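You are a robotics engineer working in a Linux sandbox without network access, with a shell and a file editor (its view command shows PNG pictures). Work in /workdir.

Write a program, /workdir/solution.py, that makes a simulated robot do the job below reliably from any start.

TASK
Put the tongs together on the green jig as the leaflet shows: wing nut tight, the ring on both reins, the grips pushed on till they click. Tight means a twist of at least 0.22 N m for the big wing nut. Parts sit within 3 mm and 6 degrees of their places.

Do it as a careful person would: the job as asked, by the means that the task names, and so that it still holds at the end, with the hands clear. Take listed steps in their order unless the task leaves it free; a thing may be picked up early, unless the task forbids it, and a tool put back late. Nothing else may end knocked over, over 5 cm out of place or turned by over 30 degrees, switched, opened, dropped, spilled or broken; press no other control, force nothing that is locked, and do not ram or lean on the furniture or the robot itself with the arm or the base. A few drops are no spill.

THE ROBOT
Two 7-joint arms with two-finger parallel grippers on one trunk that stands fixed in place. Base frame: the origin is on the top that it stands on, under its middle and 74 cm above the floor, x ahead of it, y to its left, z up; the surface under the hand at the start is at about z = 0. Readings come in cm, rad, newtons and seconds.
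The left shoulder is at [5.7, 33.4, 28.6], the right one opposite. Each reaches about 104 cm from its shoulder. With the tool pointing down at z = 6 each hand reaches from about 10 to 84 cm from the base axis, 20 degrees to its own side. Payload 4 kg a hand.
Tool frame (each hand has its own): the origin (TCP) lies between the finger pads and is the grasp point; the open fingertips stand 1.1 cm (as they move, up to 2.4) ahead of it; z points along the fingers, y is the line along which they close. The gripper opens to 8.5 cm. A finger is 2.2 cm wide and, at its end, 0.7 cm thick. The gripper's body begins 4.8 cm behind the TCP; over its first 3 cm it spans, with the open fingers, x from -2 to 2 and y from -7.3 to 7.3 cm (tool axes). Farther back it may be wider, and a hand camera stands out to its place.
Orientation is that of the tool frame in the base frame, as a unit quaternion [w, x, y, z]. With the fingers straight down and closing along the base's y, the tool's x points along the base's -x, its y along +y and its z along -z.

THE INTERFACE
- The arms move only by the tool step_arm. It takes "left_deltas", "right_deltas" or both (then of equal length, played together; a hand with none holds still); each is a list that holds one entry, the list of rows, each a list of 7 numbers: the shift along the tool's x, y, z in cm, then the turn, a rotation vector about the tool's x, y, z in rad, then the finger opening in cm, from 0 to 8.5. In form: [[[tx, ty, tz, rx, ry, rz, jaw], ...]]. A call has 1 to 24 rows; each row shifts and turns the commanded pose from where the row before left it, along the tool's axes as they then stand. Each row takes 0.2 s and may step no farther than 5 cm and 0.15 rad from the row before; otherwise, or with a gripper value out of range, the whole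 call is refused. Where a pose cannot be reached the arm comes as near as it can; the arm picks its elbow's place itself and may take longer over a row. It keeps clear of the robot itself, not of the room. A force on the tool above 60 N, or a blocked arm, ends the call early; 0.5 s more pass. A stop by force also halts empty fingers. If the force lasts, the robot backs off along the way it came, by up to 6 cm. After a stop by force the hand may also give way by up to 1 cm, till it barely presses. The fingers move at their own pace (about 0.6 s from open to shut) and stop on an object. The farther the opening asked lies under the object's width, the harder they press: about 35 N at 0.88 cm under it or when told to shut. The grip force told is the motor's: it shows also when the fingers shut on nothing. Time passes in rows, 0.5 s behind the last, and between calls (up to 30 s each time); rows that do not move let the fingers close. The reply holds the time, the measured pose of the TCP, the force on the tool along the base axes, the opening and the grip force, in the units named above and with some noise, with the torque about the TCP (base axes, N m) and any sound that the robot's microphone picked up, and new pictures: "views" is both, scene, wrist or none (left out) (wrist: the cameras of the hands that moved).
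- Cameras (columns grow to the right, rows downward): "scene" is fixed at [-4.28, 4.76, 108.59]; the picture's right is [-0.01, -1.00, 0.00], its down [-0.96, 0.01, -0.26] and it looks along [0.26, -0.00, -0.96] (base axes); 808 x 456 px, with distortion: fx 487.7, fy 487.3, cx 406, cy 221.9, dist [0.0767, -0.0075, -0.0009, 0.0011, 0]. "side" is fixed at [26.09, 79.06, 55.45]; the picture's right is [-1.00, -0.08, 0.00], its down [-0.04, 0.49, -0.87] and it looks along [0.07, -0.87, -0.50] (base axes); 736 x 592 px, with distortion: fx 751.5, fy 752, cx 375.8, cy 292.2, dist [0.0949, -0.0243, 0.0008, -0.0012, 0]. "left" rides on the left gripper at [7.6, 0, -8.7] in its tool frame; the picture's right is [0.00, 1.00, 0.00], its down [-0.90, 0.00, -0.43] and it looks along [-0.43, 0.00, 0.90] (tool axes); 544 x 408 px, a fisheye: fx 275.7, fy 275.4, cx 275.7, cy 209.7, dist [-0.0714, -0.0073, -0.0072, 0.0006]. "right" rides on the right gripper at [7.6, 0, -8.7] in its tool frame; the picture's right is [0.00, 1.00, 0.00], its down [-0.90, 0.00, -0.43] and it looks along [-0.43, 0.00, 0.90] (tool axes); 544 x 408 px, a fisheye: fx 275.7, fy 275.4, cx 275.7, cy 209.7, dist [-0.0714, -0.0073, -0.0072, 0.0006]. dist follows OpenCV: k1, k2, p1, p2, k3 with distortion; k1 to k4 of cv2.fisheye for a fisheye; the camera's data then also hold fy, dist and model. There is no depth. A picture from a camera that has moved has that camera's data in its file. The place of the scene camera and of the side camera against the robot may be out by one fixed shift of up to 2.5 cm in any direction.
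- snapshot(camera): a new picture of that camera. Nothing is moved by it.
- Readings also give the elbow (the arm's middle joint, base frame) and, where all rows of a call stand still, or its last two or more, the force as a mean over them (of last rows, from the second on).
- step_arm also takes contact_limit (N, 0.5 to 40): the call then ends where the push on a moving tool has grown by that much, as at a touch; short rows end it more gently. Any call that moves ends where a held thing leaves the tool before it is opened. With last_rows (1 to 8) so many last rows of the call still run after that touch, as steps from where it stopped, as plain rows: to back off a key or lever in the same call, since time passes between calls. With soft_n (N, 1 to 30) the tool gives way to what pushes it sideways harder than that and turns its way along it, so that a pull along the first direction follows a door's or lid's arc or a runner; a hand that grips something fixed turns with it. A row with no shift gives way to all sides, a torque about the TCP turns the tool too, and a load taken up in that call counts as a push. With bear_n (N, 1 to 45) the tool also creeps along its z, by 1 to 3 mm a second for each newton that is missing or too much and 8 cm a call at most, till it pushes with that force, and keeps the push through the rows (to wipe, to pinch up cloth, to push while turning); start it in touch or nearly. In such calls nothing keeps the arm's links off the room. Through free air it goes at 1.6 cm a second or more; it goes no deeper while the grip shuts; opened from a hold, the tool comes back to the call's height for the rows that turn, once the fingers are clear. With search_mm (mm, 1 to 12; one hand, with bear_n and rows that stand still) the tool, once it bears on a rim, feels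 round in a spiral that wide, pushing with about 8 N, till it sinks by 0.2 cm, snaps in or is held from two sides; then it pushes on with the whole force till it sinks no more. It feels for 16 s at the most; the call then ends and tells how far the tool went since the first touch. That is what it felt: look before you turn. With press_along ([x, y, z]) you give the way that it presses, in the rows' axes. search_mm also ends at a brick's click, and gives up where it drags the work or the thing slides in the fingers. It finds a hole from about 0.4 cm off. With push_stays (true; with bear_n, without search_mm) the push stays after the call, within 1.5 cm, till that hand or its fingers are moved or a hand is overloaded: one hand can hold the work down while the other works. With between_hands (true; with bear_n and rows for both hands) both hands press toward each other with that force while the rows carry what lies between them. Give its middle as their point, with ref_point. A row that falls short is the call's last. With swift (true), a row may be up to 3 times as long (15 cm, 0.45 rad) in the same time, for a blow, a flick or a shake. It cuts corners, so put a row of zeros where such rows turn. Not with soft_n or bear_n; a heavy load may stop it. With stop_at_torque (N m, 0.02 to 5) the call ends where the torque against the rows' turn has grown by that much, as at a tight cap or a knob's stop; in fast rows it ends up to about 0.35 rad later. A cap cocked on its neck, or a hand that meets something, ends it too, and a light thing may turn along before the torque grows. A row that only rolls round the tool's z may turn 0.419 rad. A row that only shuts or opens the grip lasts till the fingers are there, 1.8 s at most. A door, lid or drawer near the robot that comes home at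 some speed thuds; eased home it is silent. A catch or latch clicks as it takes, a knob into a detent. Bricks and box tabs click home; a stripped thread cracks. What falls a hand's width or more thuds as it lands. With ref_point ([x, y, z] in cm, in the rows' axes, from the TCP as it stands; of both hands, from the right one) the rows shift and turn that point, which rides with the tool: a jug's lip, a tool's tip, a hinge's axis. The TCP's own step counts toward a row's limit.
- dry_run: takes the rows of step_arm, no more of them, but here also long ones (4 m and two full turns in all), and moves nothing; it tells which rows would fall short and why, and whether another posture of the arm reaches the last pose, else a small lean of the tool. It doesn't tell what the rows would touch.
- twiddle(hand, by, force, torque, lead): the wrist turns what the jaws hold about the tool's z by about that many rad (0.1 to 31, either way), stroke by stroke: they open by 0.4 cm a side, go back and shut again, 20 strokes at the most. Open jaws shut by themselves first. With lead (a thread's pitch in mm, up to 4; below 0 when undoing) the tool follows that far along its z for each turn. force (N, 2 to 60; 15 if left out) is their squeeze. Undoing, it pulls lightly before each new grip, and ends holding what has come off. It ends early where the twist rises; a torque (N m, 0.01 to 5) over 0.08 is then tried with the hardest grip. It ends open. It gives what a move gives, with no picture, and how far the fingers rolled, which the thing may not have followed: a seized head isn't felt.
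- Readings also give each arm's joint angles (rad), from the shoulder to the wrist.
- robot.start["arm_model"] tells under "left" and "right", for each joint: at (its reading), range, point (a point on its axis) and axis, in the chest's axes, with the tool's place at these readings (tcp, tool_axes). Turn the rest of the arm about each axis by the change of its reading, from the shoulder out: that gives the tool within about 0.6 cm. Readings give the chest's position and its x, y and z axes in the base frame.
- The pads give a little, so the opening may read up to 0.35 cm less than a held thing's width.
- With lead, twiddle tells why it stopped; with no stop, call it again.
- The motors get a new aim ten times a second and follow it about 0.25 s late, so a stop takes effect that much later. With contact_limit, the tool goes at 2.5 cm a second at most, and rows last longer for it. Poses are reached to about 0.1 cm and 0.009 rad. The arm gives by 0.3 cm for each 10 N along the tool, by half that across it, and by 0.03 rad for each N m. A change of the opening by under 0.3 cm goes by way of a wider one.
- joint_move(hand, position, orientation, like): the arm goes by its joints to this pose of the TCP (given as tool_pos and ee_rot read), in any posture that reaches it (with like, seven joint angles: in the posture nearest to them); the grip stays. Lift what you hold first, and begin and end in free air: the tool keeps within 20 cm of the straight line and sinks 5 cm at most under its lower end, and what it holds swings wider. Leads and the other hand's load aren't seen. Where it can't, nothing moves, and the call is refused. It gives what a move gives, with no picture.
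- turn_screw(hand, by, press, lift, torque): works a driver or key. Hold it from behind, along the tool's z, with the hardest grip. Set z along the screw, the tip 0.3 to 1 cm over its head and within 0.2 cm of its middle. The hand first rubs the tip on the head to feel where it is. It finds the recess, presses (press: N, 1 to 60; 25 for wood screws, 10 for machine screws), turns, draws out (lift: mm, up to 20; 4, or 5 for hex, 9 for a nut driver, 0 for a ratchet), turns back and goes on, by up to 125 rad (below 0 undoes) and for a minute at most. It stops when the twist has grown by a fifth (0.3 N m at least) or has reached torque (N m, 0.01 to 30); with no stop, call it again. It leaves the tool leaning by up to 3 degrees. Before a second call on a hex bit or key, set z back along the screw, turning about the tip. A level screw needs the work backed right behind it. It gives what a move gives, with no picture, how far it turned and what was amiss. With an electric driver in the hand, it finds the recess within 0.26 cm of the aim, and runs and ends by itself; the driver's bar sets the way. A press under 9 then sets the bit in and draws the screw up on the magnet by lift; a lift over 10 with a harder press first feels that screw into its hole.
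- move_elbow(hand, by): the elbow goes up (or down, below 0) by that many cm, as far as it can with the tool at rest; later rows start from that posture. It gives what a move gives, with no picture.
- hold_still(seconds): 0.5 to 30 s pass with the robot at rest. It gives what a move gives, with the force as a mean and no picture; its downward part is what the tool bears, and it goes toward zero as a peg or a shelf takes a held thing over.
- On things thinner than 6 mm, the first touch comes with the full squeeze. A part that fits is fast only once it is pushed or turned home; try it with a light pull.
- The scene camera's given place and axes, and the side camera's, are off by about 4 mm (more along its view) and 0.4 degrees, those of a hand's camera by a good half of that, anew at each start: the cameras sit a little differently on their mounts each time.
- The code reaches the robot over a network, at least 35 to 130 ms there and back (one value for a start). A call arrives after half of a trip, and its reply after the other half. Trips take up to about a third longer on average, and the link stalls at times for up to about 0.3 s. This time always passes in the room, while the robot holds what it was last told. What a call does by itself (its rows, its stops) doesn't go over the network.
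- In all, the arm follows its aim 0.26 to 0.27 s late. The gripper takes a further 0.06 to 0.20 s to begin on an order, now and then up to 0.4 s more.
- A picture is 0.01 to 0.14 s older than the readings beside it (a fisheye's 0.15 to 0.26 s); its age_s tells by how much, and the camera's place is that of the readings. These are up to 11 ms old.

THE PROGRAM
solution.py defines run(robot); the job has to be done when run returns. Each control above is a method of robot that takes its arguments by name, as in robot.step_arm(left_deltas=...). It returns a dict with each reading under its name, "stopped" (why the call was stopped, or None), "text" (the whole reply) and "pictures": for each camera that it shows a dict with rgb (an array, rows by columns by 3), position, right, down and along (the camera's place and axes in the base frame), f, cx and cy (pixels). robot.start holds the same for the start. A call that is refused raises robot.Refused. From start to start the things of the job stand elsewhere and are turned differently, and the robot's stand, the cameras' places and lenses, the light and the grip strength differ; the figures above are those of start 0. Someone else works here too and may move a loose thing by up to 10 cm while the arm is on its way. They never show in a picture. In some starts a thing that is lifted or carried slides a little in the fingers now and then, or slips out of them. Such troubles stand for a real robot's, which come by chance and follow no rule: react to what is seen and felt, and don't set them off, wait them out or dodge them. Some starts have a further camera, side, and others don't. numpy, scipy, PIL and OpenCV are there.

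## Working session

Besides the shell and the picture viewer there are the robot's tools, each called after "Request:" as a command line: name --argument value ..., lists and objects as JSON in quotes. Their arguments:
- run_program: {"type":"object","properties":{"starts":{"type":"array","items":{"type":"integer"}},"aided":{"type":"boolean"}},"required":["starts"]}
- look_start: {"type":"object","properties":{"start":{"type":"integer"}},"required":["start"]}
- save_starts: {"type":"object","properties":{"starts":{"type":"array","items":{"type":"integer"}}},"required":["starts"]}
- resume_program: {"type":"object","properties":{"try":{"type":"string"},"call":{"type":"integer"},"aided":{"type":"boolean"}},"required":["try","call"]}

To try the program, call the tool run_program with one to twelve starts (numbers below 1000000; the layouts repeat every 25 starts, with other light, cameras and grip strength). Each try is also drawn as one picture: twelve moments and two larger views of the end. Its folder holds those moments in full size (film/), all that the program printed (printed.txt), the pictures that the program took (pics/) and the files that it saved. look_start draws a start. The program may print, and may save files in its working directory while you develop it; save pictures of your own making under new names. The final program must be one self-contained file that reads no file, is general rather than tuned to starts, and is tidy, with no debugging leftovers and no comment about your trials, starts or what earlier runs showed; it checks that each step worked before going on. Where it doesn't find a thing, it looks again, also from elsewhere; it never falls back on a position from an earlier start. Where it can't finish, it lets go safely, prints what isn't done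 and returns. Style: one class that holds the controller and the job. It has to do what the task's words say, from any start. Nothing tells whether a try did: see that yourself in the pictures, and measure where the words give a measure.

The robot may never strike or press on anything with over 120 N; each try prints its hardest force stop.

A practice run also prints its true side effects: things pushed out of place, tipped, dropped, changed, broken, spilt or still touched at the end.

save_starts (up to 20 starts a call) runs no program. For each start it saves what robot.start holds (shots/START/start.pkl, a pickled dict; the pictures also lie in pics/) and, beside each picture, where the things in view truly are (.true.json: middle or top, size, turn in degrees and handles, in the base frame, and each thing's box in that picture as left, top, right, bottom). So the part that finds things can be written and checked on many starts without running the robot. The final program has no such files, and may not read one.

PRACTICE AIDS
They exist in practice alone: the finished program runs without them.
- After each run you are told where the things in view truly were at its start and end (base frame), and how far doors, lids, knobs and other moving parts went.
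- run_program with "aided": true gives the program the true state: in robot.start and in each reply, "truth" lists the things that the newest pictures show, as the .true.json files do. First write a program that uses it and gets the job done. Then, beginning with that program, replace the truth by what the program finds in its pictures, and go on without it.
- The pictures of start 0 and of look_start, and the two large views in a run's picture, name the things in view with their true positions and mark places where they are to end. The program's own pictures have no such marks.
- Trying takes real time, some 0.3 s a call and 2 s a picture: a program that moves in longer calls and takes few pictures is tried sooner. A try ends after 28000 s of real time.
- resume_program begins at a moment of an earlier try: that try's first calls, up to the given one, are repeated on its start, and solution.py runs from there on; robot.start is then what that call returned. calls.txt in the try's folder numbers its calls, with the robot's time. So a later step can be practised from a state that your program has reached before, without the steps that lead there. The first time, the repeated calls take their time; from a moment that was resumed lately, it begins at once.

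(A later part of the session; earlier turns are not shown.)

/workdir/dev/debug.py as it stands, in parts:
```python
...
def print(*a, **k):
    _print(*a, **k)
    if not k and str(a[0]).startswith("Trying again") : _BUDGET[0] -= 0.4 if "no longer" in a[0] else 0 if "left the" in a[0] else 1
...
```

Request:
resume_program --try "045_start52" --call 104 --aided true

```text
start 52: the program ran to its end; ended at 927 s after 244 calls; force stops 0; side effects: none; picture: runs/049_start52/film.png
truly, at the start (base frame, cm): pivot bolt middle [37.2, 20.5, 2.2], turned 15.0 degrees; grooved tong half middle [16.8, 6.5, 2.6], turned -155.0 degrees; brass washer middle [35.1, 33.2, 2.3], turned -116.0 degrees; grooved tong half middle [22.1, 4.7, 2.6], turned 87.0 degrees; steel washer middle [32.5, 27.8, 2.3], turned -116.0 degrees; rein ring middle [37.7, 13.6, 1.0], turned -170.0 degrees; big wing nut middle [34.9, -22.1, 1.1], turned -93.0 degrees; wooden grip middle [17.1, -38.4, 1.1], turned -60.0 degrees; wooden grip middle [40.1, -34.1, 1.1], turned -76.0 degrees; leaflet middle [62.0, -1.2, 13.3], turned -98.0 degrees; peg board middle [33.8, 30.5, 1.4], turned -116.0 degrees; tong rest middle [20.0, 7.1, 1.1], turned -109.0 degrees
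truly, at the end (base frame, cm): pivot bolt middle [34.5, 4.0, 5.5], turned 4.0 degrees; grooved tong half middle [33.9, -4.1, 5.1], turned -87.0 degrees; brass washer middle [40.7, 23.9, 0.1], turned 91.0 degrees; grooved tong half middle [22.1, 4.7, 2.6], turned 6.0 degrees; steel washer middle [32.5, 27.8, 2.3], turned -116.0 degrees; rein ring middle [37.7, 13.6, 1.0], turned -170.0 degrees; big wing nut middle [34.9, -22.1, 1.1], turned -93.0 degrees; wooden grip middle [17.1, -38.4, 1.1], turned -60.0 degrees; wooden grip middle [40.1, -34.1, 1.1], turned -76.0 degrees; peg board middle [33.8, 30.5, 1.4], turned -116.0 degrees; tong rest middle [20.0, 7.1, 1.1], turned -109.0 degrees; leaflet middle [62.0, -1.2, 13.3], turned -98.0 degrees
```

```bash
cd /workdir; awk '/RESULT/{print prev; print} /cont=40/{prev=last} {last=$0}' runs/049_start52/log.txt | cut -c1-135
```

```text
   #114 l step2 bear=5 [-20.08 4.95 2.46|-0.3 45.2 150.0] e [0.02 0.01 0.06] F [0.4 1.6 6.6] Tz -0.03 w 2.65 g22  
RESULT 45 1.3 0 5 2.2 w 2.23 g 0.0 T[-19.42   4.89   0.1 ] y-40 t0 tip 4.00
   #126 l step2 bear=10 [-20.01 5.27 2.44|-0.0 45.3 155.6] e [0.09 0.03 0.04] F [1.2 0.1 9.9] Tz -0.02 w 2.68 g22  
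RESULT 45 1.3 0 10 2.2 w 2.65 g 17.5 T[-19.32   4.89   3.6 ] y-35 t2 tip 3.60
   #138 l step2 bear=10 [-20.14 5.21 2.48|-0.1 45.2 161.3] e [0.09 0.   0.07] F [ 0.3  0.3 10.4] Tz 0.0 w 2.62 g31  
RESULT 45 1.3 0 10 1.4 w 2.62 g 30.5 T[-19.22   4.79   3.6 ] y-29 t1 tip 3.53
   #149 l step2  [-19.92 5.31 2.52|-0.1 45.1 137.3] e [0.02 0.03 0.11] F [-0.2  0.4  3. ] Tz 0.0 w 2.66 g16  
RESULT 45 1.3 0 0 2.2 w 2.66 g 15.4 T[-19.22   4.79   4.  ] y-31 t2 tip 4.00
   #161 l step2 bear=10 [-19.74 5.15 2.46|-0.0 45.0 142.7] e [-0.01  0.09  0.06] F [1.4 3.6 9.3] Tz -0.01 w 2.61 g16  
RESULT 45 1.6 0 10 2.2 w 2.61 g 16.1 T[-19.12   4.69   3.7 ] y-32 t0 tip 3.63
   #173 l step2 bear=10 [-19.89 5.22 2.46|-0.1 45.1 148.4] e [0.03 0.05 0.06] F [0.6 0.7 9.9] Tz -0.02 w 2.58 g16  
RESULT 45 1.1 0 10 2.2 w 2.58 g 16.6 T[-19.12   4.69   3.7 ] y-32 t0 tip 3.59
   #185 l step2 bear=5 [-20.11 5.24 2.36|0.1 52.0 154.4] e [0.04 0.02 0.05] F [-0.7  2.6  5.7] Tz 0.0 w 2.59 g18  
RESULT 52 1.35 0 5 2.2 w 2.59 g 17.7 T[-19.02   4.79   3.9 ] y-32 t0 tip 3.84
   #197 l step2 bear=10 [-20.01 5.05 2.35|-0.2 52.5 159.7] e [0.01 0.04 0.06] F [-1.   2.8 10.7] Tz 0.01 w 2.68 g36  
RESULT 52 1.35 0 10 1.4 w 2.68 g 36.0 T[-18.92   4.69   3.7 ] y-31 t1 tip 3.59
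   #208 l step2  [-19.94 5.06 2.36|0.0 52.1 166.0] e [0.04 0.02 0.04] F [0.  0.  1.1] Tz 0.01 w 2.64 g18  
RESULT 52 1.35 0 0 2.2 w 2.64 g 17.1 T[-18.82   4.69   4.  ] y-25 t0 tip 3.94
   #220 l step2 bear=10 [-19.48 5.31 2.31|-0.1 52.4 141.3] e [0.07 0.02 0.03] F [0.6 0.5 9.2] Tz 0.03 w 2.7 g19  
RESULT 52 1.7 0 10 2.2 w 2.7 g 18.7 T[-18.72   4.59   3.7 ] y-26 t0 tip 3.56
   #232 l step2 bear=10 [-18.85 4.73 2.64|-0.1 30.1 147.3] e [0.06 0.06 0.1 ] F [-0.4  0.  10.9] Tz 0.0 w 2.62 g14  
RESULT 30 1.25 0 10 2.2 w 2.62 g 14.1 T[-18.82   4.49   3.7 ] y-26 t0 tip 3.69
   #244 l step2 bear=5 [-18.81 4.61 2.60|-0.0 30.1 153.2] e [-0.08  0.02  0.03] F [0.4 2.1 5.6] Tz 0.01 w 2.63 g18  
RESULT 30 1.25 0 5 2.2 w 2.63 g 14.9 T[-18.72   4.59   3.9 ] y-26 t0 tip 3.82
   #256 l step2 bear=10 [-18.83 4.67 2.62|-0.1 30.3 158.6] e [0.04 0.05 0.07] F [1.1 0.  8.3] Tz 0.01 w 2.59 g31  
RESULT 30 1.25 0 10 1.4 w 2.59 g 30.6 T[-18.72   4.59   3.8 ] y-26 t0 tip 3.75
   #269 l step2 bear=10 [-18.60 4.67 2.62|-0.1 -29.9 -165.6] e [ 0.03 -0.05  0.08] F [-0.8  0.1 10.1] Tz -0.06 w 2.59 g15  
RESULT -30 -1.25 0 10 2.2 w 2.59 g 15.1 T[-18.72   4.59   3.7 ] y-26 t0 tip 3.61
   #281 l step2 bear=5 [-18.60 4.47 2.61|-0.0 -29.9 -160.0] e [ 0.04 -0.05  0.04] F [-1.1 -1.3  6.4] Tz -0.03 w 2.6 g16  
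RESULT -30 -1.25 0 5 2.2 w 2.26 g 0.2 T[-19.02   4.59   0.1 ] y-13 t0 tip 2.22
   #294 l step2 bear=5 [-19.79 4.61 2.45|-0.0 45.3 175.8] e [-0.04  0.03  0.05] F [-0.6  0.   6. ] Tz 0.01 w 2.64 g19  
RESULT 45 1.3 0 5 2.2 w 2.64 g 18.8 T[-18.92   4.49   4.  ] y-13 t0 tip 3.85
   #306 l step2 bear=10 [-19.67 4.34 2.46|-0.1 45.1 -178.6] e [-0.03  0.01  0.07] F [-1.5  1.7  8.7] Tz -0.05 w 2.63 g18  
RESULT 45 1.3 0 10 2.2 w 2.2 g 0.0 T[-18.82   4.59   0.1 ] y-7 t0 tip 3.99
   #318 l step2 bear=10 [-19.55 4.98 2.47|-0.1 45.1 157.3] e [0.06 0.03 0.06] F [ 0.4 -0.7 10.7] Tz 0.0 w 2.64 g31  
RESULT 45 1.3 0 10 1.4 w 1.44 g 0.1 T[-20.12   6.19   0.1 ] y185 t180 tip 3.67
   #330 l step2 bear=15 [-20.87 6.46 2.45|-0.0 45.2 163.2] e [0.02 0.05 0.06] F [-1.9  2.6 15.6] Tz 0.03 w 2.8 g32  
RESULT 45 1.3 0 15 2.0 w 2.0 g 0.0  tip 3.94
   #342 l step2 bear=10 [-21.12 6.41 2.32|-0.0 52.3 168.9] e [0.01 0.04 0.04] F [-1.6  0.6 10. ] Tz -0.02 w 2.67 g21  
RESULT 52 1.35 0 10 2.2 w 2.67 g 20.5 T[-19.92   6.19   3.7 ] y182 t179 tip 3.60
```

```bash
cd /workdir; sed -n '/LAID brass/,/PICK brass/p' runs/045_start54/log.txt | grep -v "   #" | cut -c1-175 | awk 'NR<70'
```

```text
LAID brass washer [-6.31 0.34 6.04|0.0 0.0 63.9]
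SETBACK RuntimeError('the brass washer has left the fingers (laid down)')
STEP mount brass washer call 121 t 497 real 711 cpu 130
  fit v35 brass washer [0.04 0.51 4.97|-0.1 0.0 60.3] d [0.46 0.22 0.02|-0.1 0.0 0.3] q0.18 s0.26 c0.00 seen0.72 T[-6.4  0.4  6.1] y-56 t0
  fit v36 brass washer [0.28 0.25 4.97|0.1 0.4 60.1] d [0.36 -0.12 0.02|0.1 0.4 0.1] q0.33 s0.47 c-0.00 seen0.75 T[-6.4  0.4  6.1] y-56 t0
  fit v37 brass washer [-0.34 0.21 4.96|-0.1 0.1 60.3] d [0.01 0.40 0.01|-0.1 0.1 0.3] q0.27 s0.38 c-0.00 seen0.76 T[-6.4  0.4  6.1] y-56 t0
  fit v38 brass washer [0.13 0.45 4.96|-0.2 0.1 60.1] d [0.46 0.11 0.01|-0.2 0.1 0.1] q0.17 s0.24 c0.00 seen0.72 T[-6.4  0.4  6.1] y-56 t0
  fit v39 brass washer [-5.87 2.64 4.51|-0.0 -0.6 66.9] d [-0.25 -0.05 0.01|-0.0 -0.6 3.0] q0.12 s0.14 c0.06 seen0.78 T[-6.4  0.4  6.1] y-56 t0
  fit v39 brass washer [-6.42 2.53 4.50|-0.8 -0.4 67.6] d [-0.59 0.39 0.00|-0.8 -0.4 3.7] q0.12 s0.16 c0.03 seen0.74 T[-6.4  0.4  6.1] y-56 t0
  spot v39 brass washer r2 [-6.87 1.22 2.26|1.2 -2.5 86.5] q0.41 seen0.57 T[-6.4  0.4  6.1] y-56 t0
  spot v39 brass washer r13 [-6.57 1.03 2.31|1.1 0.5 90.0] q0.44 seen0.58 T[-6.4  0.4  6.1] y-56 t0
  fit v40 brass washer [-5.93 1.09 2.29|1.6 0.4 85.0] d [0.06 -0.64 -0.01|0.5 -0.2 -5.0] q0.16 s0.24 c-0.02 seen0.63 T[-6.4  0.4  6.1] y-56 t0
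  fit v40 brass washer [-5.66 1.10 2.25|-0.7 0.4 80.1] d [0.07 -0.91 -0.04|-1.7 -0.3 -9.9] q0.22 s0.33 c-0.04 seen0.61 T[-6.4  0.4  6.1] y-56 t0
  spot v40 brass washer r2 [-8.04 -0.17 2.31|5.7 -0.0 97.0] q0.43 seen0.62 T[-6.4  0.4  6.1] y-56 t0
  spot v40 brass washer r13 [-8.14 0.66 2.28|5.8 -0.2 91.9] q0.36 seen0.64 T[-6.4  0.4  6.1] y-56 t0
  fit v39 brass washer [-5.84 2.77 4.34|0.5 -0.4 69.3] d [-0.11 -0.02 -0.16|0.5 -0.4 5.4] q0.06 s0.10 c-0.03 seen0.86 T[-6.4  0.4  6.1] y-56 t0
  fit v39 brass washer [-5.63 2.38 4.14|-1.5 -2.6 60.3] d [-0.37 -0.38 -0.36|-1.5 -2.6 -3.6] q0.07 s0.10 c-0.03 seen0.76 T[-6.4  0.4  6.1] y-56 t0
  fit v39 brass washer [-6.43 1.09 2.20|0.8 -0.7 86.2] d [0.06 -0.14 -0.11|-0.3 -1.3 -3.8] q0.29 s0.31 c0.24 seen0.59 T[-6.4  0.4  6.1] y-56 t0
  fit v39 brass washer [-6.64 0.89 2.91|4.1 3.1 92.1] d [-0.15 0.09 0.60|3.0 2.7 2.1] q0.30 s0.30 c0.28 seen0.61 T[-6.4  0.4  6.1] y-56 t0
  fit v39 brass washer [-6.43 1.09 2.20|0.8 -0.7 86.2] d [0.06 -0.14 -0.11|-0.3 -1.3 -3.8] q0.29 s0.31 c0.24 seen0.59 T[-6.4  0.4  6.1] y-56 t0
  fit v39 brass washer [-6.64 0.89 2.91|4.1 3.1 92.1] d [-0.15 0.09 0.60|3.0 2.7 2.1] q0.30 s0.30 c0.28 seen0.61 T[-6.4  0.4  6.1] y-56 t0
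  fit v39 brass washer [-6.27 0.88 0.00|0.0 -0.0 95.9] d [-0.02 -0.37 0.00|0.0 0.0 3.9] q0.17 s0.22 c0.05 seen0.60 T[-6.4  0.4  6.1] y-56 t0
  fit v41 brass washer [-6.44 0.70 2.31|3.4 -0.8 86.2] d [-0.33 -0.13 0.00|2.4 -1.3 -3.8] q0.11 s0.16 c-0.00 seen0.68 T[-6.4  0.4  6.1] y-56 t0
  fit v41 brass washer [-6.38 0.71 2.30|3.4 -1.5 88.5] d [-0.32 -0.19 -0.01|2.3 -2.0 -1.5] q0.11 s0.16 c-0.00 seen0.68 T[-6.4  0.4  6.1] y-56 t0
  spot v41 brass washer r2 [-6.27 -0.36 -0.02|-0.5 -0.1 82.8] q0.18 seen0.68 T[-6.4  0.4  6.1] y-56 t0
  spot v41 brass washer r13 [-6.43 -1.94 2.32|0.1 4.6 89.4] q0.32 seen0.44 T[-6.4  0.4  6.1] y-56 t0
  fit v40 brass washer [-5.87 2.66 4.82|-2.4 1.4 69.3] d [-0.23 -0.04 0.32|-2.4 1.4 5.4] q0.07 s0.12 c-0.05 seen0.88 T[-6.4  0.4  6.1] y-56 t0
  fit v40 brass washer [-5.21 2.14 3.95|4.5 -4.3 60.5] d [-0.40 -0.86 -0.55|4.5 -4.3 -3.4] q0.09 s0.16 c-0.07 seen0.81 T[-6.4  0.4  6.1] y-56 t0
  fit v40 brass washer [-6.32 0.75 2.46|3.2 -0.4 84.9] d [-0.28 -0.25 0.15|2.2 -0.9 -5.1] q0.09 s0.12 c0.03 seen0.63 T[-6.4  0.4  6.1] y-56 t0
  fit v40 brass washer [-5.46 1.01 2.85|2.2 -3.9 95.4] d [-0.03 -1.10 0.56|1.1 -4.2 5.4] q0.15 s0.23 c-0.03 seen0.66 T[-6.4  0.4  6.1] y-56 t0
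  fit v40 brass washer [-6.32 0.75 2.46|3.2 -0.4 84.9] d [-0.28 -0.25 0.15|2.2 -0.9 -5.1] q0.09 s0.12 c0.03 seen0.63 T[-6.4  0.4  6.1] y-56 t0
  fit v40 brass washer [-5.46 1.01 2.85|2.2 -3.9 95.4] d [-0.03 -1.10 0.56|1.1 -4.2 5.4] q0.15 s0.23 c-0.03 seen0.66 T[-6.4  0.4  6.1] y-56 t0
  fit v40 brass washer [-6.32 0.75 2.46|3.2 -0.4 84.9] d [-0.28 -0.25 0.15|2.2 -0.9 -5.1] q0.09 s0.12 c0.03 seen0.63 T[-6.4  0.4  6.1] y-56 t0
  fit v40 brass washer [-5.46 1.01 2.85|2.2 -3.9 95.4] d [-0.03 -1.10 0.56|1.1 -4.2 5.4] q0.15 s0.23 c-0.03 seen0.66 T[-6.4  0.4  6.1] y-56 t0
  fit v40 brass washer [-5.53 1.08 0.00|0.0 0.0 95.8] d [0.08 0.07 -0.00|-0.0 0.0 0.4] q0.14 s0.19 c0.00 seen0.52 T[-6.4  0.4  6.1] y-56 t0
  spot v42 brass washer  [41.23 2.36 2.20|-0.3 0.3 88.0] q0.60 seen0.87 T[-6.4  0.4  6.1] y-56 t0
  fit v43 brass washer [41.20 2.19 2.17|1.4 1.2 86.8] d [-0.17 0.02 -0.03|1.7 0.9 -1.2] q0.20 s0.20 c0.20 seen0.87 T[-6.4  0.4  6.1] y-56 t0
  fit v43 brass washer [41.98 2.25 2.17|0.5 0.8 83.4] d [-0.09 -0.75 -0.04|0.8 0.6 -4.6] q0.12 s0.16 c0.04 seen0.86 T[-6.4  0.4  6.1] y-56 t0
  spot v43 brass washer r2 [42.71 2.71 2.10|-1.1 2.1 96.7] q0.32 seen0.81 T[-6.4  0.4  6.1] y-56 t0
  spot v43 brass washer r13 [42.44 -10.93 2.26|1.3 0.7 90.9] q0.33 seen0.87 T[-6.4  0.4  6.1] y-56 t0
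  fit v44 brass washer [40.96 3.09 2.20|0.3 0.9 85.5] d [0.72 0.30 0.00|0.6 0.6 -2.5] q0.10 s0.12 c0.05 seen0.87 T[-6.4  0.4  6.1] y-56 t0
  fit v44 brass washer [42.04 2.69 2.10|-0.7 0.6 80.9] d [0.36 -0.80 -0.11|-0.4 0.4 -7.1] q0.29 s0.34 c0.18 seen0.82 T[-6.4  0.4  6.1] y-56 t0
  spot v44 brass washer r2 [43.09 3.18 2.10|0.5 -4.2 75.7] q0.25 seen0.86 T[-6.4  0.4  6.1] y-56 t0
  spot v44 brass washer r13 [43.09 3.18 2.10|0.5 -4.2 75.7] q0.25 seen0.86 T[-6.4  0.4  6.1] y-56 t0
  fit v45 brass washer [41.59 2.67 2.13|-0.9 0.7 88.8] d [0.32 -0.35 -0.08|-0.5 0.5 0.9] q0.29 s0.34 c0.16 seen0.87 T[-6.4  0.4  6.1] y-56 t0
  fit v45 brass washer [41.85 2.93 2.16|-1.2 1.7 79.9] d [0.59 -0.60 -0.05|-0.8 1.5 -8.0] q0.24 s0.30 c0.10 seen0.87 T[-6.4  0.4  6.1] y-56 t0
  spot v45 brass washer r2 [41.94 3.32 1.90|3.5 -6.7 96.3] q0.36 seen0.80 T[-6.4  0.4  6.1] y-56 t0
  spot v45 brass washer r13 [42.37 3.32 2.11|-0.4 -0.9 106.9] q0.31 seen0.88 T[-6.4  0.4  6.1] y-56 t0
  spot v46 brass washer  [41.05 -12.91 2.20|-0.7 0.3 89.4] q0.58 seen0.87 T[-6.4  0.4  6.1] y-56 t0
  fit v47 brass washer [41.19 -13.13 2.20|-0.7 -0.4 90.6] d [-0.22 -0.15 -0.01|-0.0 -0.7 1.1] q0.14 s0.15 c0.09 seen0.88 T[-6.4  0.4  6.1] y-56 t0
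  fit v47 brass washer [41.49 -11.82 2.14|-4.9 -3.1 101.1] d [1.09 -0.44 -0.06|-4.2 -3.5 11.6] q0.15 s0.16 c0.13 seen0.87 T[-6.4  0.4  6.1] y-56 t0
  spot v47 brass washer r2 [40.51 -12.79 -0.06|-2.0 -1.3 90.6] q0.37 seen0.26 T[-6.4  0.4  6.1] y-56 t0
  spot v47 brass washer r13 [40.51 -12.79 -0.06|-2.0 -1.3 90.6] q0.37 seen0.26 T[-6.4  0.4  6.1] y-56 t0
  fit v48 brass washer [41.38 -12.89 2.16|-1.3 -2.2 94.1] d [0.02 -0.34 -0.05|-0.6 -2.5 4.7] q0.17 s0.23 c0.05 seen0.87 T[-6.4  0.4  6.1] y-56 t0
  fit v48 brass washer [42.09 -12.10 2.04|-4.1 -12.5 87.0] d [0.82 -1.03 -0.17|-3.3 -12.7 -2.6] q0.35 s0.39 c0.27 seen0.82 T[-6.4  0.4  6.1] y-56 t0
  spot v48 brass washer r2 [41.30 -11.45 2.08|1.0 2.7 68.4] q0.34 seen0.87 T[-6.4  0.4  6.1] y-56 t0
  spot v48 brass washer r13 [42.56 -11.77 2.12|-2.2 0.4 98.6] q0.38 seen0.87 T[-6.4  0.4  6.1] y-56 t0
  fit v49 brass washer [41.49 -13.05 2.26|-0.6 -0.4 102.6] d [-0.14 -0.44 0.05|0.1 -0.8 13.1] q0.31 s0.38 c0.16 seen0.87 T[-6.4  0.4  6.1] y-56 t0
  fit v49 brass washer [41.16 -12.08 2.24|0.1 -0.0 79.9] d [0.82 -0.10 0.04|0.8 -0.2 -9.5] q0.29 s0.34 c0.16 seen0.87 T[-6.4  0.4  6.1] y-56 t0
  spot v49 brass washer r2 [42.37 -12.85 2.14|0.2 -0.8 90.3] q0.30 seen0.88 T[-6.4  0.4  6.1] y-56 t0
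  spot v49 brass washer r13 [41.61 -13.09 2.14|-0.4 -0.4 95.7] q0.30 seen0.82 T[-6.4  0.4  6.1] y-56 t0
  spot v50 brass washer  [-6.17 1.25 2.21|-1.6 -2.3 108.1] q0.90 seen0.59 T[-6.4  0.4  6.1] y-56 t0
  fit v51 brass washer [-5.70 1.09 2.32|0.2 -1.1 103.0] d [-0.30 -0.40 0.11|1.6 1.3 -5.1] q0.17 s0.26 c-0.04 seen0.59 T[-6.4  0.4  6.1] y-56 t0
  fit v51 brass washer [-5.55 1.08 2.28|-3.7 0.3 111.1] d [-0.35 -0.53 0.07|-2.0 2.5 3.1] q0.20 s0.31 c-0.05 seen0.62 T[-6.4  0.4  6.1] y-56 t0
  spot v51 brass washer r2 [-7.80 0.29 2.17|-5.2 -2.7 91.5] q0.36 seen0.60 T[-6.4  0.4  6.1] y-56 t0
  spot v51 brass washer r13 [-9.63 0.71 -0.06|3.4 1.4 98.1] q0.38 seen0.61 T[-6.4  0.4  6.1] y-56 t0
  fit v52 brass washer [-9.63 0.71 -0.06|3.4 1.4 98.1] d [0.00 0.00 -0.00|0.0 0.0 0.0] q0.00 s0.01 c-0.00 seen0.88 T[-6.4  0.4  6.1] y-56 t0
  fit v52 brass washer [-9.63 0.71 -0.06|3.4 1.4 98.1] d [0.00 0.00 -0.00|0.0 0.0 0.0] q0.00 s0.01 c-0.00 seen0.88 T[-6.4  0.4  6.1] y-56 t0
  spot v52 brass washer r2 [-7.86 2.40 2.20|-0.1 0.4 91.0] q0.06 seen0.73 T[-6.4  0.4  6.1] y-56 t0
```

```bash
cd /workdir; cat > dev/contr.py <<'EOF'
import re,glob,collections,numpy as np
D=collections.defaultdict(list)
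for f in glob.glob('runs/04[0-4]*/log.txt')+glob.glob('runs/03[79]*/log.txt'):
    for l in open(f):
        m=re.match(r'  fit v(\d+) (.*?) \[.*q([-\d.]+) s([-\d.]+) c([-\d.]+) seen([\d.]+)',l)
        if m and float(m[4])>0.6: D[m[2]].append((float(m[5]),f,m[1]))
for k,v in D.items():
    c=np.array([x[0] for x in v]); print(k,len(c),np.percentile(c,[0,1,5,25,50]).round(2),[(x[1][5:-8],x[2]) for x in sorted(v)[:3]])
EOF
python3 dev/contr.py; sed -n '/LAID brass/,/PICK brass/p' runs/045_start54/log.txt | grep -v "   #" | cut -c1-175 | tail -22
```

```text
jig 108 [0.59 0.6  0.61 0.65 0.67] [('044_start27', '12'), ('040_start0', '12'), ('040_start7', '2')]
bolt 206 [0.16 0.27 0.32 0.47 0.6 ] [('037_start7', '31'), ('037_start12', '25'), ('037_start12', '22')]
lower half 198 [0.19 0.44 0.51 0.54 0.57] [('044_start50', '19'), ('044_start50', '19'), ('037_start12', '28')]
shank 30 [-0.08 -0.07 -0.06  0.15  0.27] [('044_start36', '19'), ('043_start32', '23'), ('043_start57', '23')]
upper half 260 [0.42 0.43 0.48 0.54 0.59] [('043_start57', '24'), ('043_start57', '24'), ('044_start50', '25')]
wing nut 406 [0.27 0.31 0.46 0.59 0.66] [('044_start37', '18'), ('044_start37', '18'), ('037_start12', '15')]
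brass washer 193 [0.17 0.2  0.53 0.73 0.8 ] [('044_start35', '15'), ('044_start35', '15'), ('039_start6', '25')]
peg board 125 [0.21 0.23 0.36 0.58 0.71] [('044_start50', '46'), ('044_start50', '46'), ('044_start35', '23')]
steel washer 270 [0.01 0.12 0.25 0.9  0.93] [('039_start6', '39'), ('043_start32', '43'), ('040_start7', '51')]
ring 578 [-0.5  -0.19  0.3   0.48  0.6 ] [('041_start0', '96'), ('041_start0', '116'), ('041_start0', '64')]
first grip 274 [0.64 0.65 0.73 0.81 0.86] [('037_start12', '64'), ('039_start8', '55'), ('044_start34', '97')]
second grip 276 [0.58 0.65 0.66 0.77 0.85] [('037_start12', '70'), ('039_start8', '73'), ('040_start9', '55')]
leaflet 88 [0.63 0.64 0.69 0.8  0.88] [('039_start6', '54'), ('039_start3', '22'), ('044_start50', '50')]
  fit v64 brass washer [-6.33 0.65 2.19|2.7 -4.5 87.2] d [-0.60 0.15 -0.02|3.1 -2.0 -3.0] q0.18 s0.26 c-0.00 seen0.70 T[-6.4  0.4  6.1] y-56 t0
  spot v64 brass washer r2 [-3.73 -0.26 0.54|-3.4 -1.8 102.6] q0.23 seen0.55 T[-6.4  0.4  6.1] y-56 t0
  spot v64 brass washer r13 [-6.18 -3.80 -0.02|-0.6 -5.4 96.8] q0.33 seen0.54 T[-6.4  0.4  6.1] y-56 t0
  fit v65 brass washer [-6.48 1.27 2.21|-0.5 -3.5 92.9] d [0.02 0.30 -0.03|0.1 -1.1 2.6] q0.12 s0.16 c0.03 seen0.76 T[-6.4  0.4  6.1] y-56 t0
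  fit v65 brass washer [-5.50 1.09 2.32|-1.4 -3.4 85.0] d [-0.16 -0.68 0.08|-1.1 -1.0 -5.3] q0.21 s0.24 c0.15 seen0.65 T[-6.4  0.4  6.1] y-56 t0
  spot v65 brass washer r2 [-4.62 1.90 2.21|-1.4 2.2 90.0] q0.19 seen0.72 T[-6.4  0.4  6.1] y-56 t0
  spot v65 brass washer r13 [-17.43 -3.09 1.50|-1.3 -1.1 81.9] q0.66 seen0.62 T[-6.4  0.4  6.1] y-56 t0
  fit v64 brass washer [-6.34 1.23 2.08|-0.5 -0.6 84.9] d [-0.02 0.17 -0.15|-0.2 1.9 -5.4] q0.14 s0.18 c0.02 seen0.78 T[-6.4  0.4  6.1] y-56 t0
  fit v64 brass washer [-5.88 0.96 2.73|2.6 -5.1 110.3] d [-0.27 -0.30 0.50|3.9 -3.0 19.9] q0.16 s0.19 c0.08 seen0.70 T[-6.4  0.4  6.1] y-56 t0
  fit v64 brass washer [-6.34 1.23 2.08|-0.5 -0.6 84.9] d [-0.02 0.17 -0.15|-0.2 1.9 -5.4] q0.14 s0.18 c0.02 seen0.78 T[-6.4  0.4  6.1] y-56 t0
  fit v64 brass washer [-5.88 0.96 2.73|2.6 -5.1 110.3] d [-0.27 -0.30 0.50|3.9 -3.0 19.9] q0.16 s0.19 c0.08 seen0.70 T[-6.4  0.4  6.1] y-56 t0
  fit v64 brass washer [-6.34 1.23 2.08|-0.5 -0.6 84.9] d [-0.02 0.17 -0.15|-0.2 1.9 -5.4] q0.14 s0.18 c0.02 seen0.78 T[-6.4  0.4  6.1] y-56 t0
  fit v64 brass washer [-5.88 0.96 2.73|2.6 -5.1 110.3] d [-0.27 -0.30 0.50|3.9 -3.0 19.9] q0.16 s0.19 c0.08 seen0.70 T[-6.4  0.4  6.1] y-56 t0
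  fit v64 brass washer [-17.30 -2.95 2.14|-0.9 -0.8 80.3] d [0.17 -0.12 0.63|0.3 0.4 -1.6] q0.53 s0.77 c-0.02 seen0.65 T[-6.4  0.4  6.1] y-56 t0
  fit v64 brass washer [-17.30 -2.95 2.14|-1.0 -0.6 80.6] d [0.17 -0.12 0.63|0.3 0.5 -1.3] q0.52 s0.76 c-0.02 seen0.63 T[-6.4  0.4  6.1] y-56 t0
  fit v64 brass washer [-17.31 -2.95 0.00|0.0 -0.0 80.3] d [0.00 0.00 0.00|-0.0 0.0 0.0] q0.00 s0.00 c0.00 seen0.00 T[-6.4  0.4  6.1] y-56 t0
  fit v65 peg board [-19.89 -1.45 0.00|0.0 0.0 149.0] d [-0.04 -0.08 0.00|0.0 0.0 -1.2] q0.52 s0.50 c0.59 seen0.60 T[-19.9   -1.51   1.4 ] y-30 t0
  fit v65 peg board [-19.91 -1.52 0.00|0.0 0.0 150.1] d [-0.05 -0.00 0.00|0.0 0.0 -0.1] q0.55 s0.54 c0.57 seen0.59 T[-19.9   -1.51   1.4 ] y-30 t0
  spot v65 peg board r2 [-19.89 -1.45 0.00|0.0 0.0 149.1] q0.52 seen0.60 T[-19.9   -1.51   1.4 ] y-30 t0
  fit v65 steel washer [-17.28 -2.92 2.20|0.0 0.0 90.3] d [0.12 -0.11 0.00|0.0 0.0 -0.5] q0.76 s0.72 c0.84 seen0.67 T[-17.3   -3.01   2.3 ] y-30 t0
  fit v65 steel washer [-17.27 -2.93 2.20|0.0 0.0 91.1] d [0.11 -0.12 0.00|0.0 0.0 0.3] q0.75 s0.72 c0.82 seen0.67 T[-17.3   -3.01   2.3 ] y-30 t0
 PICK brass washer left cost 2.1 open 4.1 out [0. 0.]  grasp [0.00 -0.04 2.45|0.0 0.9 -90.0] goal [0.00 0.00 4.95|0.0 0.0 90.0]
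```

```bash
cd /workdir; sed -n '/LAID upper/,/STEP mount steel/p' runs/045_start53/log.txt | grep -v "   #" | grep -v "^  fit" | cut -c1-175 | awk 'NR<75'
```

```text
LAID upper half [0.51 -3.89 5.62|0.0 0.4 33.3]
SETBACK RuntimeError('the upper half has left the fingers (laid down)')
STEP mount upper half call 176 t 670 real 952 cpu 188
  spot v57 upper half r2 [0.35 -3.33 5.04|8.1 3.2 30.7] q0.33 seen0.79 T[ 8.06 -0.62  5.1 ] y21 t90 T[5.86 1.88 3.6 ] y-48 t108
  spot v57 upper half r13 [-1.70 -5.05 5.62|-15.4 -1.5 32.1] q0.32 seen0.83 T[ 8.06 -0.62  5.1 ] y21 t90 T[5.86 1.88 3.6 ] y-48 t108
  spot v58 upper half r2 [-0.73 -4.59 5.06|-13.5 2.8 34.4] q0.44 seen0.74 T[ 8.06 -0.62  5.1 ] y21 t90 T[5.86 1.88 3.6 ] y-48 t108
  spot v58 upper half r13 [-2.03 -5.63 6.04|-17.7 3.3 34.6] q0.47 seen0.67 T[ 8.06 -0.62  5.1 ] y21 t90 T[5.86 1.88 3.6 ] y-48 t108
  spot v59 upper half r2 [-2.55 -4.04 1.43|-179.2 -3.1 44.4] q0.43 seen0.72 T[ 8.06 -0.62  5.1 ] y21 t90 T[5.86 1.88 3.6 ] y-48 t108
  spot v59 upper half r13 [0.33 -7.36 1.41|13.3 -2.6 44.2] q0.40 seen0.83 T[ 8.06 -0.62  5.1 ] y21 t90 T[5.86 1.88 3.6 ] y-48 t108
  spot v60 upper half  [7.80 13.12 3.17|164.5 6.5 4.1] q0.37 seen0.84 T[ 8.06 -0.62  5.1 ] y21 t90 T[5.86 1.88 3.6 ] y-48 t108
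  spot v61 upper half  [1.38 -2.63 5.59|-4.4 5.7 29.9] q0.69 seen0.81 T[ 8.06 -0.62  5.1 ] y21 t90 T[5.86 1.88 3.6 ] y-48 t108
  spot v62 upper half r2 [0.42 -2.68 5.60|-19.6 -0.5 28.1] q0.38 seen0.77 T[ 8.06 -0.62  5.1 ] y21 t90 T[5.86 1.88 3.6 ] y-48 t108
  spot v62 upper half r13 [-0.80 -4.42 6.05|-5.9 7.1 33.0] q0.37 seen0.73 T[ 8.06 -0.62  5.1 ] y21 t90 T[5.86 1.88 3.6 ] y-48 t108
  spot v63 upper half r2 [1.01 -2.34 5.23|-25.0 -6.1 29.0] q0.38 seen0.83 T[ 8.06 -0.62  5.1 ] y21 t90 T[5.86 1.88 3.6 ] y-48 t108
  spot v63 upper half r13 [0.80 -2.95 4.70|2.8 0.5 31.0] q0.35 seen0.84 T[ 8.06 -0.62  5.1 ] y21 t90 T[5.86 1.88 3.6 ] y-48 t108
  spot v64 upper half r2 [-0.96 -2.33 0.92|172.1 -0.1 42.8] q0.48 seen0.62 T[ 8.06 -0.62  5.1 ] y21 t90 T[5.86 1.88 3.6 ] y-48 t108
  spot v64 upper half r13 [-8.97 -11.22 1.47|178.8 -16.9 51.0] q0.46 seen0.43 T[ 8.06 -0.62  5.1 ] y21 t90 T[5.86 1.88 3.6 ] y-48 t108
  spot v65 upper half  [4.74 11.78 0.99|-18.0 0.8 -3.1] q0.34 seen0.56 T[ 8.06 -0.62  5.1 ] y21 t90 T[5.86 1.88 3.6 ] y-48 t108
  spot v66 upper half  [0.83 -2.89 5.41|-2.3 7.8 31.0] q0.69 seen0.79 T[ 8.06 -0.62  5.1 ] y21 t90 T[5.86 1.88 3.6 ] y-48 t108
  spot v67 upper half r2 [1.39 -2.25 6.09|-28.0 6.1 31.5] q0.40 seen0.72 T[ 8.06 -0.62  5.1 ] y21 t90 T[5.86 1.88 3.6 ] y-48 t108
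  spot v67 upper half r13 [-0.95 -3.94 4.56|10.2 -0.4 29.3] q0.36 seen0.76 T[ 8.06 -0.62  5.1 ] y21 t90 T[5.86 1.88 3.6 ] y-48 t108
  spot v68 upper half r2 [3.74 -0.72 2.92|3.4 6.6 32.8] q0.31 seen0.80 T[ 8.06 -0.62  5.1 ] y21 t90 T[5.86 1.88 3.6 ] y-48 t108
  spot v68 upper half r13 [-2.29 -5.58 5.75|-15.4 0.0 33.1] q0.52 seen0.64 T[ 8.06 -0.62  5.1 ] y21 t90 T[5.86 1.88 3.6 ] y-48 t108
  spot v69 upper half r2 [-4.07 -7.37 1.58|-175.5 -2.8 48.5] q0.27 seen0.79 T[ 8.06 -0.62  5.1 ] y21 t90 T[5.86 1.88 3.6 ] y-48 t108
  spot v69 upper half r13 [-7.10 -10.69 0.93|-177.5 -0.3 48.3] q0.40 seen0.70 T[ 8.06 -0.62  5.1 ] y21 t90 T[5.86 1.88 3.6 ] y-48 t108
  spot v70 upper half  [4.81 11.77 0.99|-18.2 -0.4 -3.7] q0.36 seen0.64 T[ 8.06 -0.62  5.1 ] y21 t90 T[5.86 1.88 3.6 ] y-48 t108
  spot v71 upper half  [0.89 -2.82 5.36|-1.8 7.5 30.8] q0.69 seen0.79 T[ 8.06 -0.62  5.1 ] y21 t90 T[5.86 1.88 3.6 ] y-48 t108
  spot v72 upper half r2 [1.05 -2.41 5.65|-24.4 4.2 30.7] q0.38 seen0.72 T[ 8.06 -0.62  5.1 ] y21 t90 T[5.86 1.88 3.6 ] y-48 t108
  spot v72 upper half r13 [-0.85 -3.87 4.54|9.8 1.4 29.9] q0.38 seen0.74 T[ 8.06 -0.62  5.1 ] y21 t90 T[5.86 1.88 3.6 ] y-48 t108
  spot v73 upper half r2 [-0.55 -3.75 4.21|3.1 0.8 31.4] q0.38 seen0.82 T[ 8.06 -0.62  5.1 ] y21 t90 T[5.86 1.88 3.6 ] y-48 t108
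  spot v73 upper half r13 [-2.21 -5.73 6.03|-10.1 3.0 33.7] q0.47 seen0.72 T[ 8.06 -0.62  5.1 ] y21 t90 T[5.86 1.88 3.6 ] y-48 t108
  spot v74 upper half r2 [-0.42 -7.13 2.24|24.7 -0.5 43.1] q0.37 seen0.84 T[ 8.06 -0.62  5.1 ] y21 t90 T[5.86 1.88 3.6 ] y-48 t108
  spot v74 upper half r13 [0.36 -7.34 1.47|12.3 -2.4 44.1] q0.40 seen0.84 T[ 8.06 -0.62  5.1 ] y21 t90 T[5.86 1.88 3.6 ] y-48 t108
  spot v75 upper half  [7.80 13.13 3.17|164.5 6.5 4.1] q0.38 seen0.84 T[ 8.06 -0.62  5.1 ] y21 t90 T[5.86 1.88 3.6 ] y-48 t108
  spot v76 upper half  [0.79 -2.88 5.39|-2.0 8.3 31.2] q0.70 seen0.79 T[ 8.06 -0.62  5.1 ] y21 t90 T[5.86 1.88 3.6 ] y-48 t108
SETBACK RuntimeError('the upper half cannot be made out')
STEP mount upper half call 224 t 1101 real 1561 cpu 490
  spot v81 upper half r2 [-0.32 -3.69 5.17|8.3 4.2 30.5] q0.40 seen0.73 T[ 8.06 -0.62  5.1 ] y21 t90 T[5.86 1.88 3.6 ] y-48 t108
  spot v81 upper half r13 [-0.87 -3.92 4.65|10.0 -0.3 29.3] q0.37 seen0.75 T[ 8.06 -0.62  5.1 ] y21 t90 T[5.86 1.88 3.6 ] y-48 t108
  spot v82 upper half r2 [-0.96 -4.33 4.49|-13.4 1.0 33.0] q0.43 seen0.77 T[ 8.06 -0.62  5.1 ] y21 t90 T[5.86 1.88 3.6 ] y-48 t108
  spot v82 upper half r13 [-2.41 -5.84 5.89|-11.3 1.5 33.4] q0.46 seen0.71 T[ 8.06 -0.62  5.1 ] y21 t90 T[5.86 1.88 3.6 ] y-48 t108
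  spot v83 upper half r2 [-0.43 -7.06 2.48|27.8 0.7 43.0] q0.37 seen0.86 T[ 8.06 -0.62  5.1 ] y21 t90 T[5.86 1.88 3.6 ] y-48 t108
  spot v83 upper half r13 [-7.80 -10.51 1.77|179.0 -7.4 49.4] q0.39 seen0.67 T[ 8.06 -0.62  5.1 ] y21 t90 T[5.86 1.88 3.6 ] y-48 t108
  spot v84 upper half  [4.83 11.76 0.99|-17.9 -0.3 -3.6] q0.37 seen0.62 T[ 8.06 -0.62  5.1 ] y21 t90 T[5.86 1.88 3.6 ] y-48 t108
  spot v85 upper half  [1.40 -2.59 5.58|-3.9 6.0 30.0] q0.68 seen0.80 T[ 8.06 -0.62  5.1 ] y21 t90 T[5.86 1.88 3.6 ] y-48 t108
  spot v86 upper half r2 [0.59 -2.89 5.19|-3.8 5.6 30.8] q0.40 seen0.71 T[ 8.06 -0.62  5.1 ] y21 t90 T[5.86 1.88 3.6 ] y-48 t108
  spot v86 upper half r13 [-0.22 -3.75 5.16|-0.6 5.4 32.1] q0.39 seen0.71 T[ 8.06 -0.62  5.1 ] y21 t90 T[5.86 1.88 3.6 ] y-48 t108
  spot v87 upper half r2 [0.43 -3.14 4.89|-10.0 -2.7 30.3] q0.37 seen0.84 T[ 8.06 -0.62  5.1 ] y21 t90 T[5.86 1.88 3.6 ] y-48 t108
  spot v87 upper half r13 [-0.77 -4.19 4.30|-12.7 0.5 32.9] q0.46 seen0.78 T[ 8.06 -0.62  5.1 ] y21 t90 T[5.86 1.88 3.6 ] y-48 t108
  spot v88 upper half r2 [-2.24 -4.05 1.31|178.7 -2.6 44.9] q0.47 seen0.66 T[ 8.06 -0.62  5.1 ] y21 t90 T[5.86 1.88 3.6 ] y-48 t108
  spot v88 upper half r13 [-1.34 -3.33 1.01|178.6 0.3 43.9] q0.44 seen0.64 T[ 8.06 -0.62  5.1 ] y21 t90 T[5.86 1.88 3.6 ] y-48 t108
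  spot v89 upper half  [4.69 11.77 0.99|-18.0 -0.0 -3.5] q0.37 seen0.61 T[ 8.06 -0.62  5.1 ] y21 t90 T[5.86 1.88 3.6 ] y-48 t108
  spot v90 upper half  [0.82 -2.85 5.39|-3.6 7.7 31.0] q0.70 seen0.79 T[ 8.06 -0.62  5.1 ] y21 t90 T[5.86 1.88 3.6 ] y-48 t108
  spot v91 upper half r2 [-0.24 -3.52 5.09|11.2 9.5 32.3] q0.42 seen0.69 T[ 8.06 -0.62  5.1 ] y21 t90 T[5.86 1.88 3.6 ] y-48 t108
  spot v91 upper half r13 [0.40 -3.07 6.31|-22.9 3.4 30.2] q0.39 seen0.74 T[ 8.06 -0.62  5.1 ] y21 t90 T[5.86 1.88 3.6 ] y-48 t108
  spot v92 upper half r2 [0.20 -3.84 5.04|1.7 0.0 32.2] q0.36 seen0.78 T[ 8.06 -0.62  5.1 ] y21 t90 T[5.86 1.88 3.6 ] y-48 t108
  spot v92 upper half r13 [-2.51 -5.86 5.78|-12.1 0.9 33.3] q0.47 seen0.67 T[ 8.06 -0.62  5.1 ] y21 t90 T[5.86 1.88 3.6 ] y-48 t108
  spot v93 upper half r2 [-0.51 -7.11 2.57|25.4 0.7 42.8] q0.34 seen0.86 T[ 8.06 -0.62  5.1 ] y21 t90 T[5.86 1.88 3.6 ] y-48 t108
  spot v93 upper half r13 [-8.01 -11.17 1.02|177.7 -7.0 49.6] q0.37 seen0.67 T[ 8.06 -0.62  5.1 ] y21 t90 T[5.86 1.88 3.6 ] y-48 t108
 PICK upper half right cost 7.3 open 2.2 out [-0.  0.] rough grasp [10.66 1.22 -0.27|-76.6 -11.4 16.0] goal [35.94 11.52 5.46|76.1 18.2 37.4]
  HOLD v95 upper half [10.35 -1.88 -2.37|-103.9 -18.2 172.7] SAME q [0.14] T (array([ 1.54, -3.95,  7.85]), 90)
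  HOLD v96 upper half [10.35 -1.88 -2.37|-103.9 -18.2 172.7] SAME q [0.13] T (array([ 2.56, -0.97, -0.33]), 78)
  spot v97 upper half r2 [34.55 13.53 0.76|-9.0 -0.1 21.7] q0.69 seen0.86 T[ 8.06 -0.62  5.1 ] y9 t90 T[41.84 17.13  0.8 ] y112 t90
  spot v97 upper half r13 [34.55 13.53 0.76|-9.0 -0.1 21.7] q0.69 seen0.86 T[ 8.06 -0.62  5.1 ] y9 t90 T[41.84 17.13  0.8 ] y112 t90
  spot v98 upper half r2 [34.55 13.55 0.90|-12.1 -0.4 22.0] q0.72 seen0.86 T[ 8.06 -0.62  5.1 ] y9 t90 T[41.84 17.13  0.8 ] y112 t90
 PICK upper half right cost 4.7 open 2.7 out [ 0. -0.]  grasp [4.55 1.63 2.49|0.0 -11.9 -164.0] goal [0.00 0.00 5.08|0.0 0.0 -0.0]
SETBACK RuntimeError('the right hand has no free way')
STEP mount upper half call 281 t 1526 real 2111 cpu 726
  spot v99 upper half r2 [34.61 13.53 0.85|-10.1 -0.4 21.8] q0.68 seen0.81 T[ 8.06 -0.62  5.1 ] y9 t90 T[41.84 17.13  0.8 ] y112 t90
  spot v99 upper half r13 [34.61 13.53 0.85|-9.9 -0.3 21.7] q0.67 seen0.81 T[ 8.06 -0.62  5.1 ] y9 t90 T[41.84 17.13  0.8 ] y112 t90
  spot v100 upper half r2 [34.58 13.53 0.90|-12.1 -0.3 22.0] q0.73 seen0.86 T[ 8.06 -0.62  5.1 ] y9 t90 T[41.84 17.13  0.8 ] y112 t90
 PICK upper half right cost 6.2 open 2.7 out [ 0. -0.]  grasp [4.54 1.63 2.46|0.0 -11.9 -164.0] goal [0.00 0.00 5.08|0.0 0.0 -0.0]
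SETBACK RuntimeError('the right hand has no free way')
STEP mount upper half call 289 t 1575 real 2169 cpu 749
```

```bash
cd /workdir; cat > dev/slides.py <<'EOF'
import re,glob,collections,numpy as np
slip={1,5,7,8,29,34,35,37,39,53,58}
R=collections.defaultdict(list)
for f in sorted(glob.glob('runs/03[3-9]*/log.txt')+glob.glob('runs/04[0-5]*/log.txt')):
    s=int(f.split('start')[1].split('/')[0])
    if s not in slip: continue
    cur=None
    for l in open(f):
        m=re.match(r' PICK (.*?) (left|right) ',l)
        if m: cur=[m[1],[],False,f[5:-8]]; R[m[1]].append(cur)
        m=re.match(r'  HOLD v\d+ .* T \(array\(\[(.*?)\]\), (\d+)',l)
        if m and cur: cur[1].append(np.array(eval(m[1])))
        if 'left the fingers' in l and 'laid' not in l and cur: cur[2]=True
for k,v in R.items():
    print(k,len(v),'drops',sum(c[2] for c in v),'slides',' '.join('X' if c[2] else '%.1f'%np.linalg.norm(c[1][-1]-c[1][0]) if len(c[1])>1 else '-' for c in v))
EOF
python3 dev/slides.py
```

```text
bolt 22 drops 3 slides 0.1 0.1 0.1 0.0 0.1 X 0.1 0.1 0.1 0.1 X 0.0 0.0 0.1 0.1 0.0 X 0.1 0.1 0.0 0.1 0.0
lower half 18 drops 0 slides 0.0 0.0 0.2 0.2 0.1 0.1 0.1 0.1 0.1 0.1 0.0 0.1 0.1 0.1 0.1 - 0.0 0.1
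brass washer 17 drops 1 slides X - - - 0.1 0.1 0.1 0.1 0.1 0.1 0.0 0.1 0.1 0.0 0.1 - 0.1
upper half 22 drops 1 slides 6.1 6.2 6.3 6.3 4.0 4.0 4.1 4.1 4.0 4.0 4.1 4.0 4.0 4.0 4.0 - 8.8 - - X 6.7 4.1
steel washer 21 drops 4 slides 0.2 0.1 0.0 0.1 0.1 0.1 0.1 0.1 0.1 0.1 0.1 0.1 0.1 0.0 - X - X X X 0.1
wing nut 27 drops 6 slides 0.1 0.1 0.1 0.1 X X 0.1 X 0.1 0.1 X 0.1 X X 0.1 - 0.1 0.1 0.4 0.1 - 0.1 0.0 0.1 0.1 0.1 0.1
ring 26 drops 7 slides X 0.1 - 0.3 X 0.1 0.1 0.1 - - 0.3 - - X X - - 0.3 X 0.2 X 0.1 0.1 0.1 X 0.1
first grip 16 drops 4 slides 0.0 0.1 X 0.1 0.1 0.1 0.1 X 0.1 X 0.1 0.1 0.0 X 0.1 0.1
second grip 15 drops 2 slides 0.1 - 0.1 6.8 0.1 6.6 X 0.1 X 0.1 0.1 6.8 6.7 0.1 6.9
```

```bash
cd /workdir; grep -n "above 60\|over 60\|60 N\|force on the tool was\|blocked" runs/045_start54/log.txt | cut -c1-260; grep -n "STEP\|SETBACK\|PICK\|LAID" runs/045_start54/log.txt | cut -c1-200 | tail -22
```

```text
884:   #381 r step2  [3.13 -6.15 4.06|0.3 -0.2 59.6] e [0.28 0.16 1.04] F [-0.2 -0.3  0.4] Tz 0.01 w 0.0 g28  the force on the tool passed its limit at 60 N (the readings are from  stops so far=1, the hardest at 60 N
885:SETBACK RuntimeError('the right hand did not get where it was sent (stopped in row 2 (right hand): the force on the tool passed its limit at 60 N (the readings are from after the stop); the commanded pose is now the measured one)')
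886:   #382 r step6  [3.14 -6.24 12.38|0.4 -0.2 59.7] e [-0.09 -0.01 -0.01] F [ 0.5  0.8 -0.6] Tz 0.05 w 0.0 g29   stops so far=1, the hardest at 60 N
888:   #383 r join  [5.34 -6.28 12.39|0.2 0.0 89.9] e [-0.   -0.04  0.01] F [0.4 0.6 0.4] Tz 0.0 w 0.0 g29   stops so far=1, the hardest at 60 N
889:   #384 r step2  [5.34 -6.29 12.38|0.2 0.0 89.9] e [-0.01 -0.04 -0.  ] F [-0.8  0.  -0.1] Tz -0.02 w 8.5 g0   stops so far=1, the hardest at 60 N
893:   #385 r join  [5.02 -7.27 12.37|0.0 -0.1 -134.9] e [ 0.03 -0.01 -0.01] F [-0.5 -0.5  0.1] Tz -0.01 w 8.5 g0   stops so far=1, the hardest at 60 N
894:   #386 r step2  [5.02 -7.28 12.37|0.0 -0.1 -134.9] e [ 0.02 -0.01 -0.01] F [-1.  -0.2  0.1] Tz 0.01 w 8.5 g0   stops so far=1, the hardest at 60 N
191:STEP mount brass washer call 104 t 448 real 652 cpu 123
202: PICK brass washer left cost 0.8 open 4.1 out [ 0. -0.]  grasp [0.00 0.00 2.45|0.0 0.0 90.0] goal [0.00 0.00 4.95|0.0 0.0 90.0]
221:LAID brass washer [-6.31 0.34 6.04|0.0 0.0 63.9]
222:SETBACK RuntimeError('the brass washer has left the fingers (laid down)')
223:STEP mount brass washer call 121 t 497 real 711 cpu 130
350:SETBACK RuntimeError('the brass washer cannot be made out')
351:STEP mount brass washer call 163 t 710 real 978 cpu 196
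426: PICK brass washer left cost 2.1 open 4.1 out [0. 0.]  grasp [0.00 -0.04 2.45|0.0 0.9 -90.0] goal [0.00 0.00 4.95|0.0 0.0 90.0]
433:SETBACK RuntimeError('the brass washer is no longer where it was')
435:STEP mount brass washer call 190 t 848 real 1139 cpu 236
459: PICK brass washer left cost 1.7 open 4.1 out [ 0. -0.]  grasp [0.02 -0.04 2.45|0.0 -1.1 120.0] goal [0.00 0.00 4.95|0.0 0.0 60.0]
485:STEP mount upper half call 213 t 917 real 1226 cpu 252
495: PICK upper half right cost 1.4 open 2.7 out [-0.  0.]  grasp [4.30 1.56 1.53|0.0 0.0 16.0] goal [0.00 0.00 5.08|0.0 0.0 0.0]
514:LAID upper half [0.84 -8.02 2.58|-0.1 -0.2 -4.8]
515:SETBACK RuntimeError('the upper half has left the fingers (laid down)')
516:STEP mount upper half call 230 t 970 real 1292 cpu 264
753:SETBACK RuntimeError('the upper half cannot be made out')
754:STEP mount upper half call 333 t 1796 real 2408 cpu 792
875: PICK upper half right cost 6.9 open 6.5 out [-0.  0.] rough grasp [2.74 -0.96 0.91|57.0 -49.1 37.2] goal [-10.01 11.50 1.50|-68.7 -10.3 2.0]
885:SETBACK RuntimeError('the right hand did not get where it was sent (stopped in row 2 (right hand): the force on the tool passed its limit at 60 N (the readings are from after the stop); the comman
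887:STEP mount upper half call 382 t 2218 real 2966 cpu 1045
910:SETBACK RuntimeError('there is no way to take the upper half')
```

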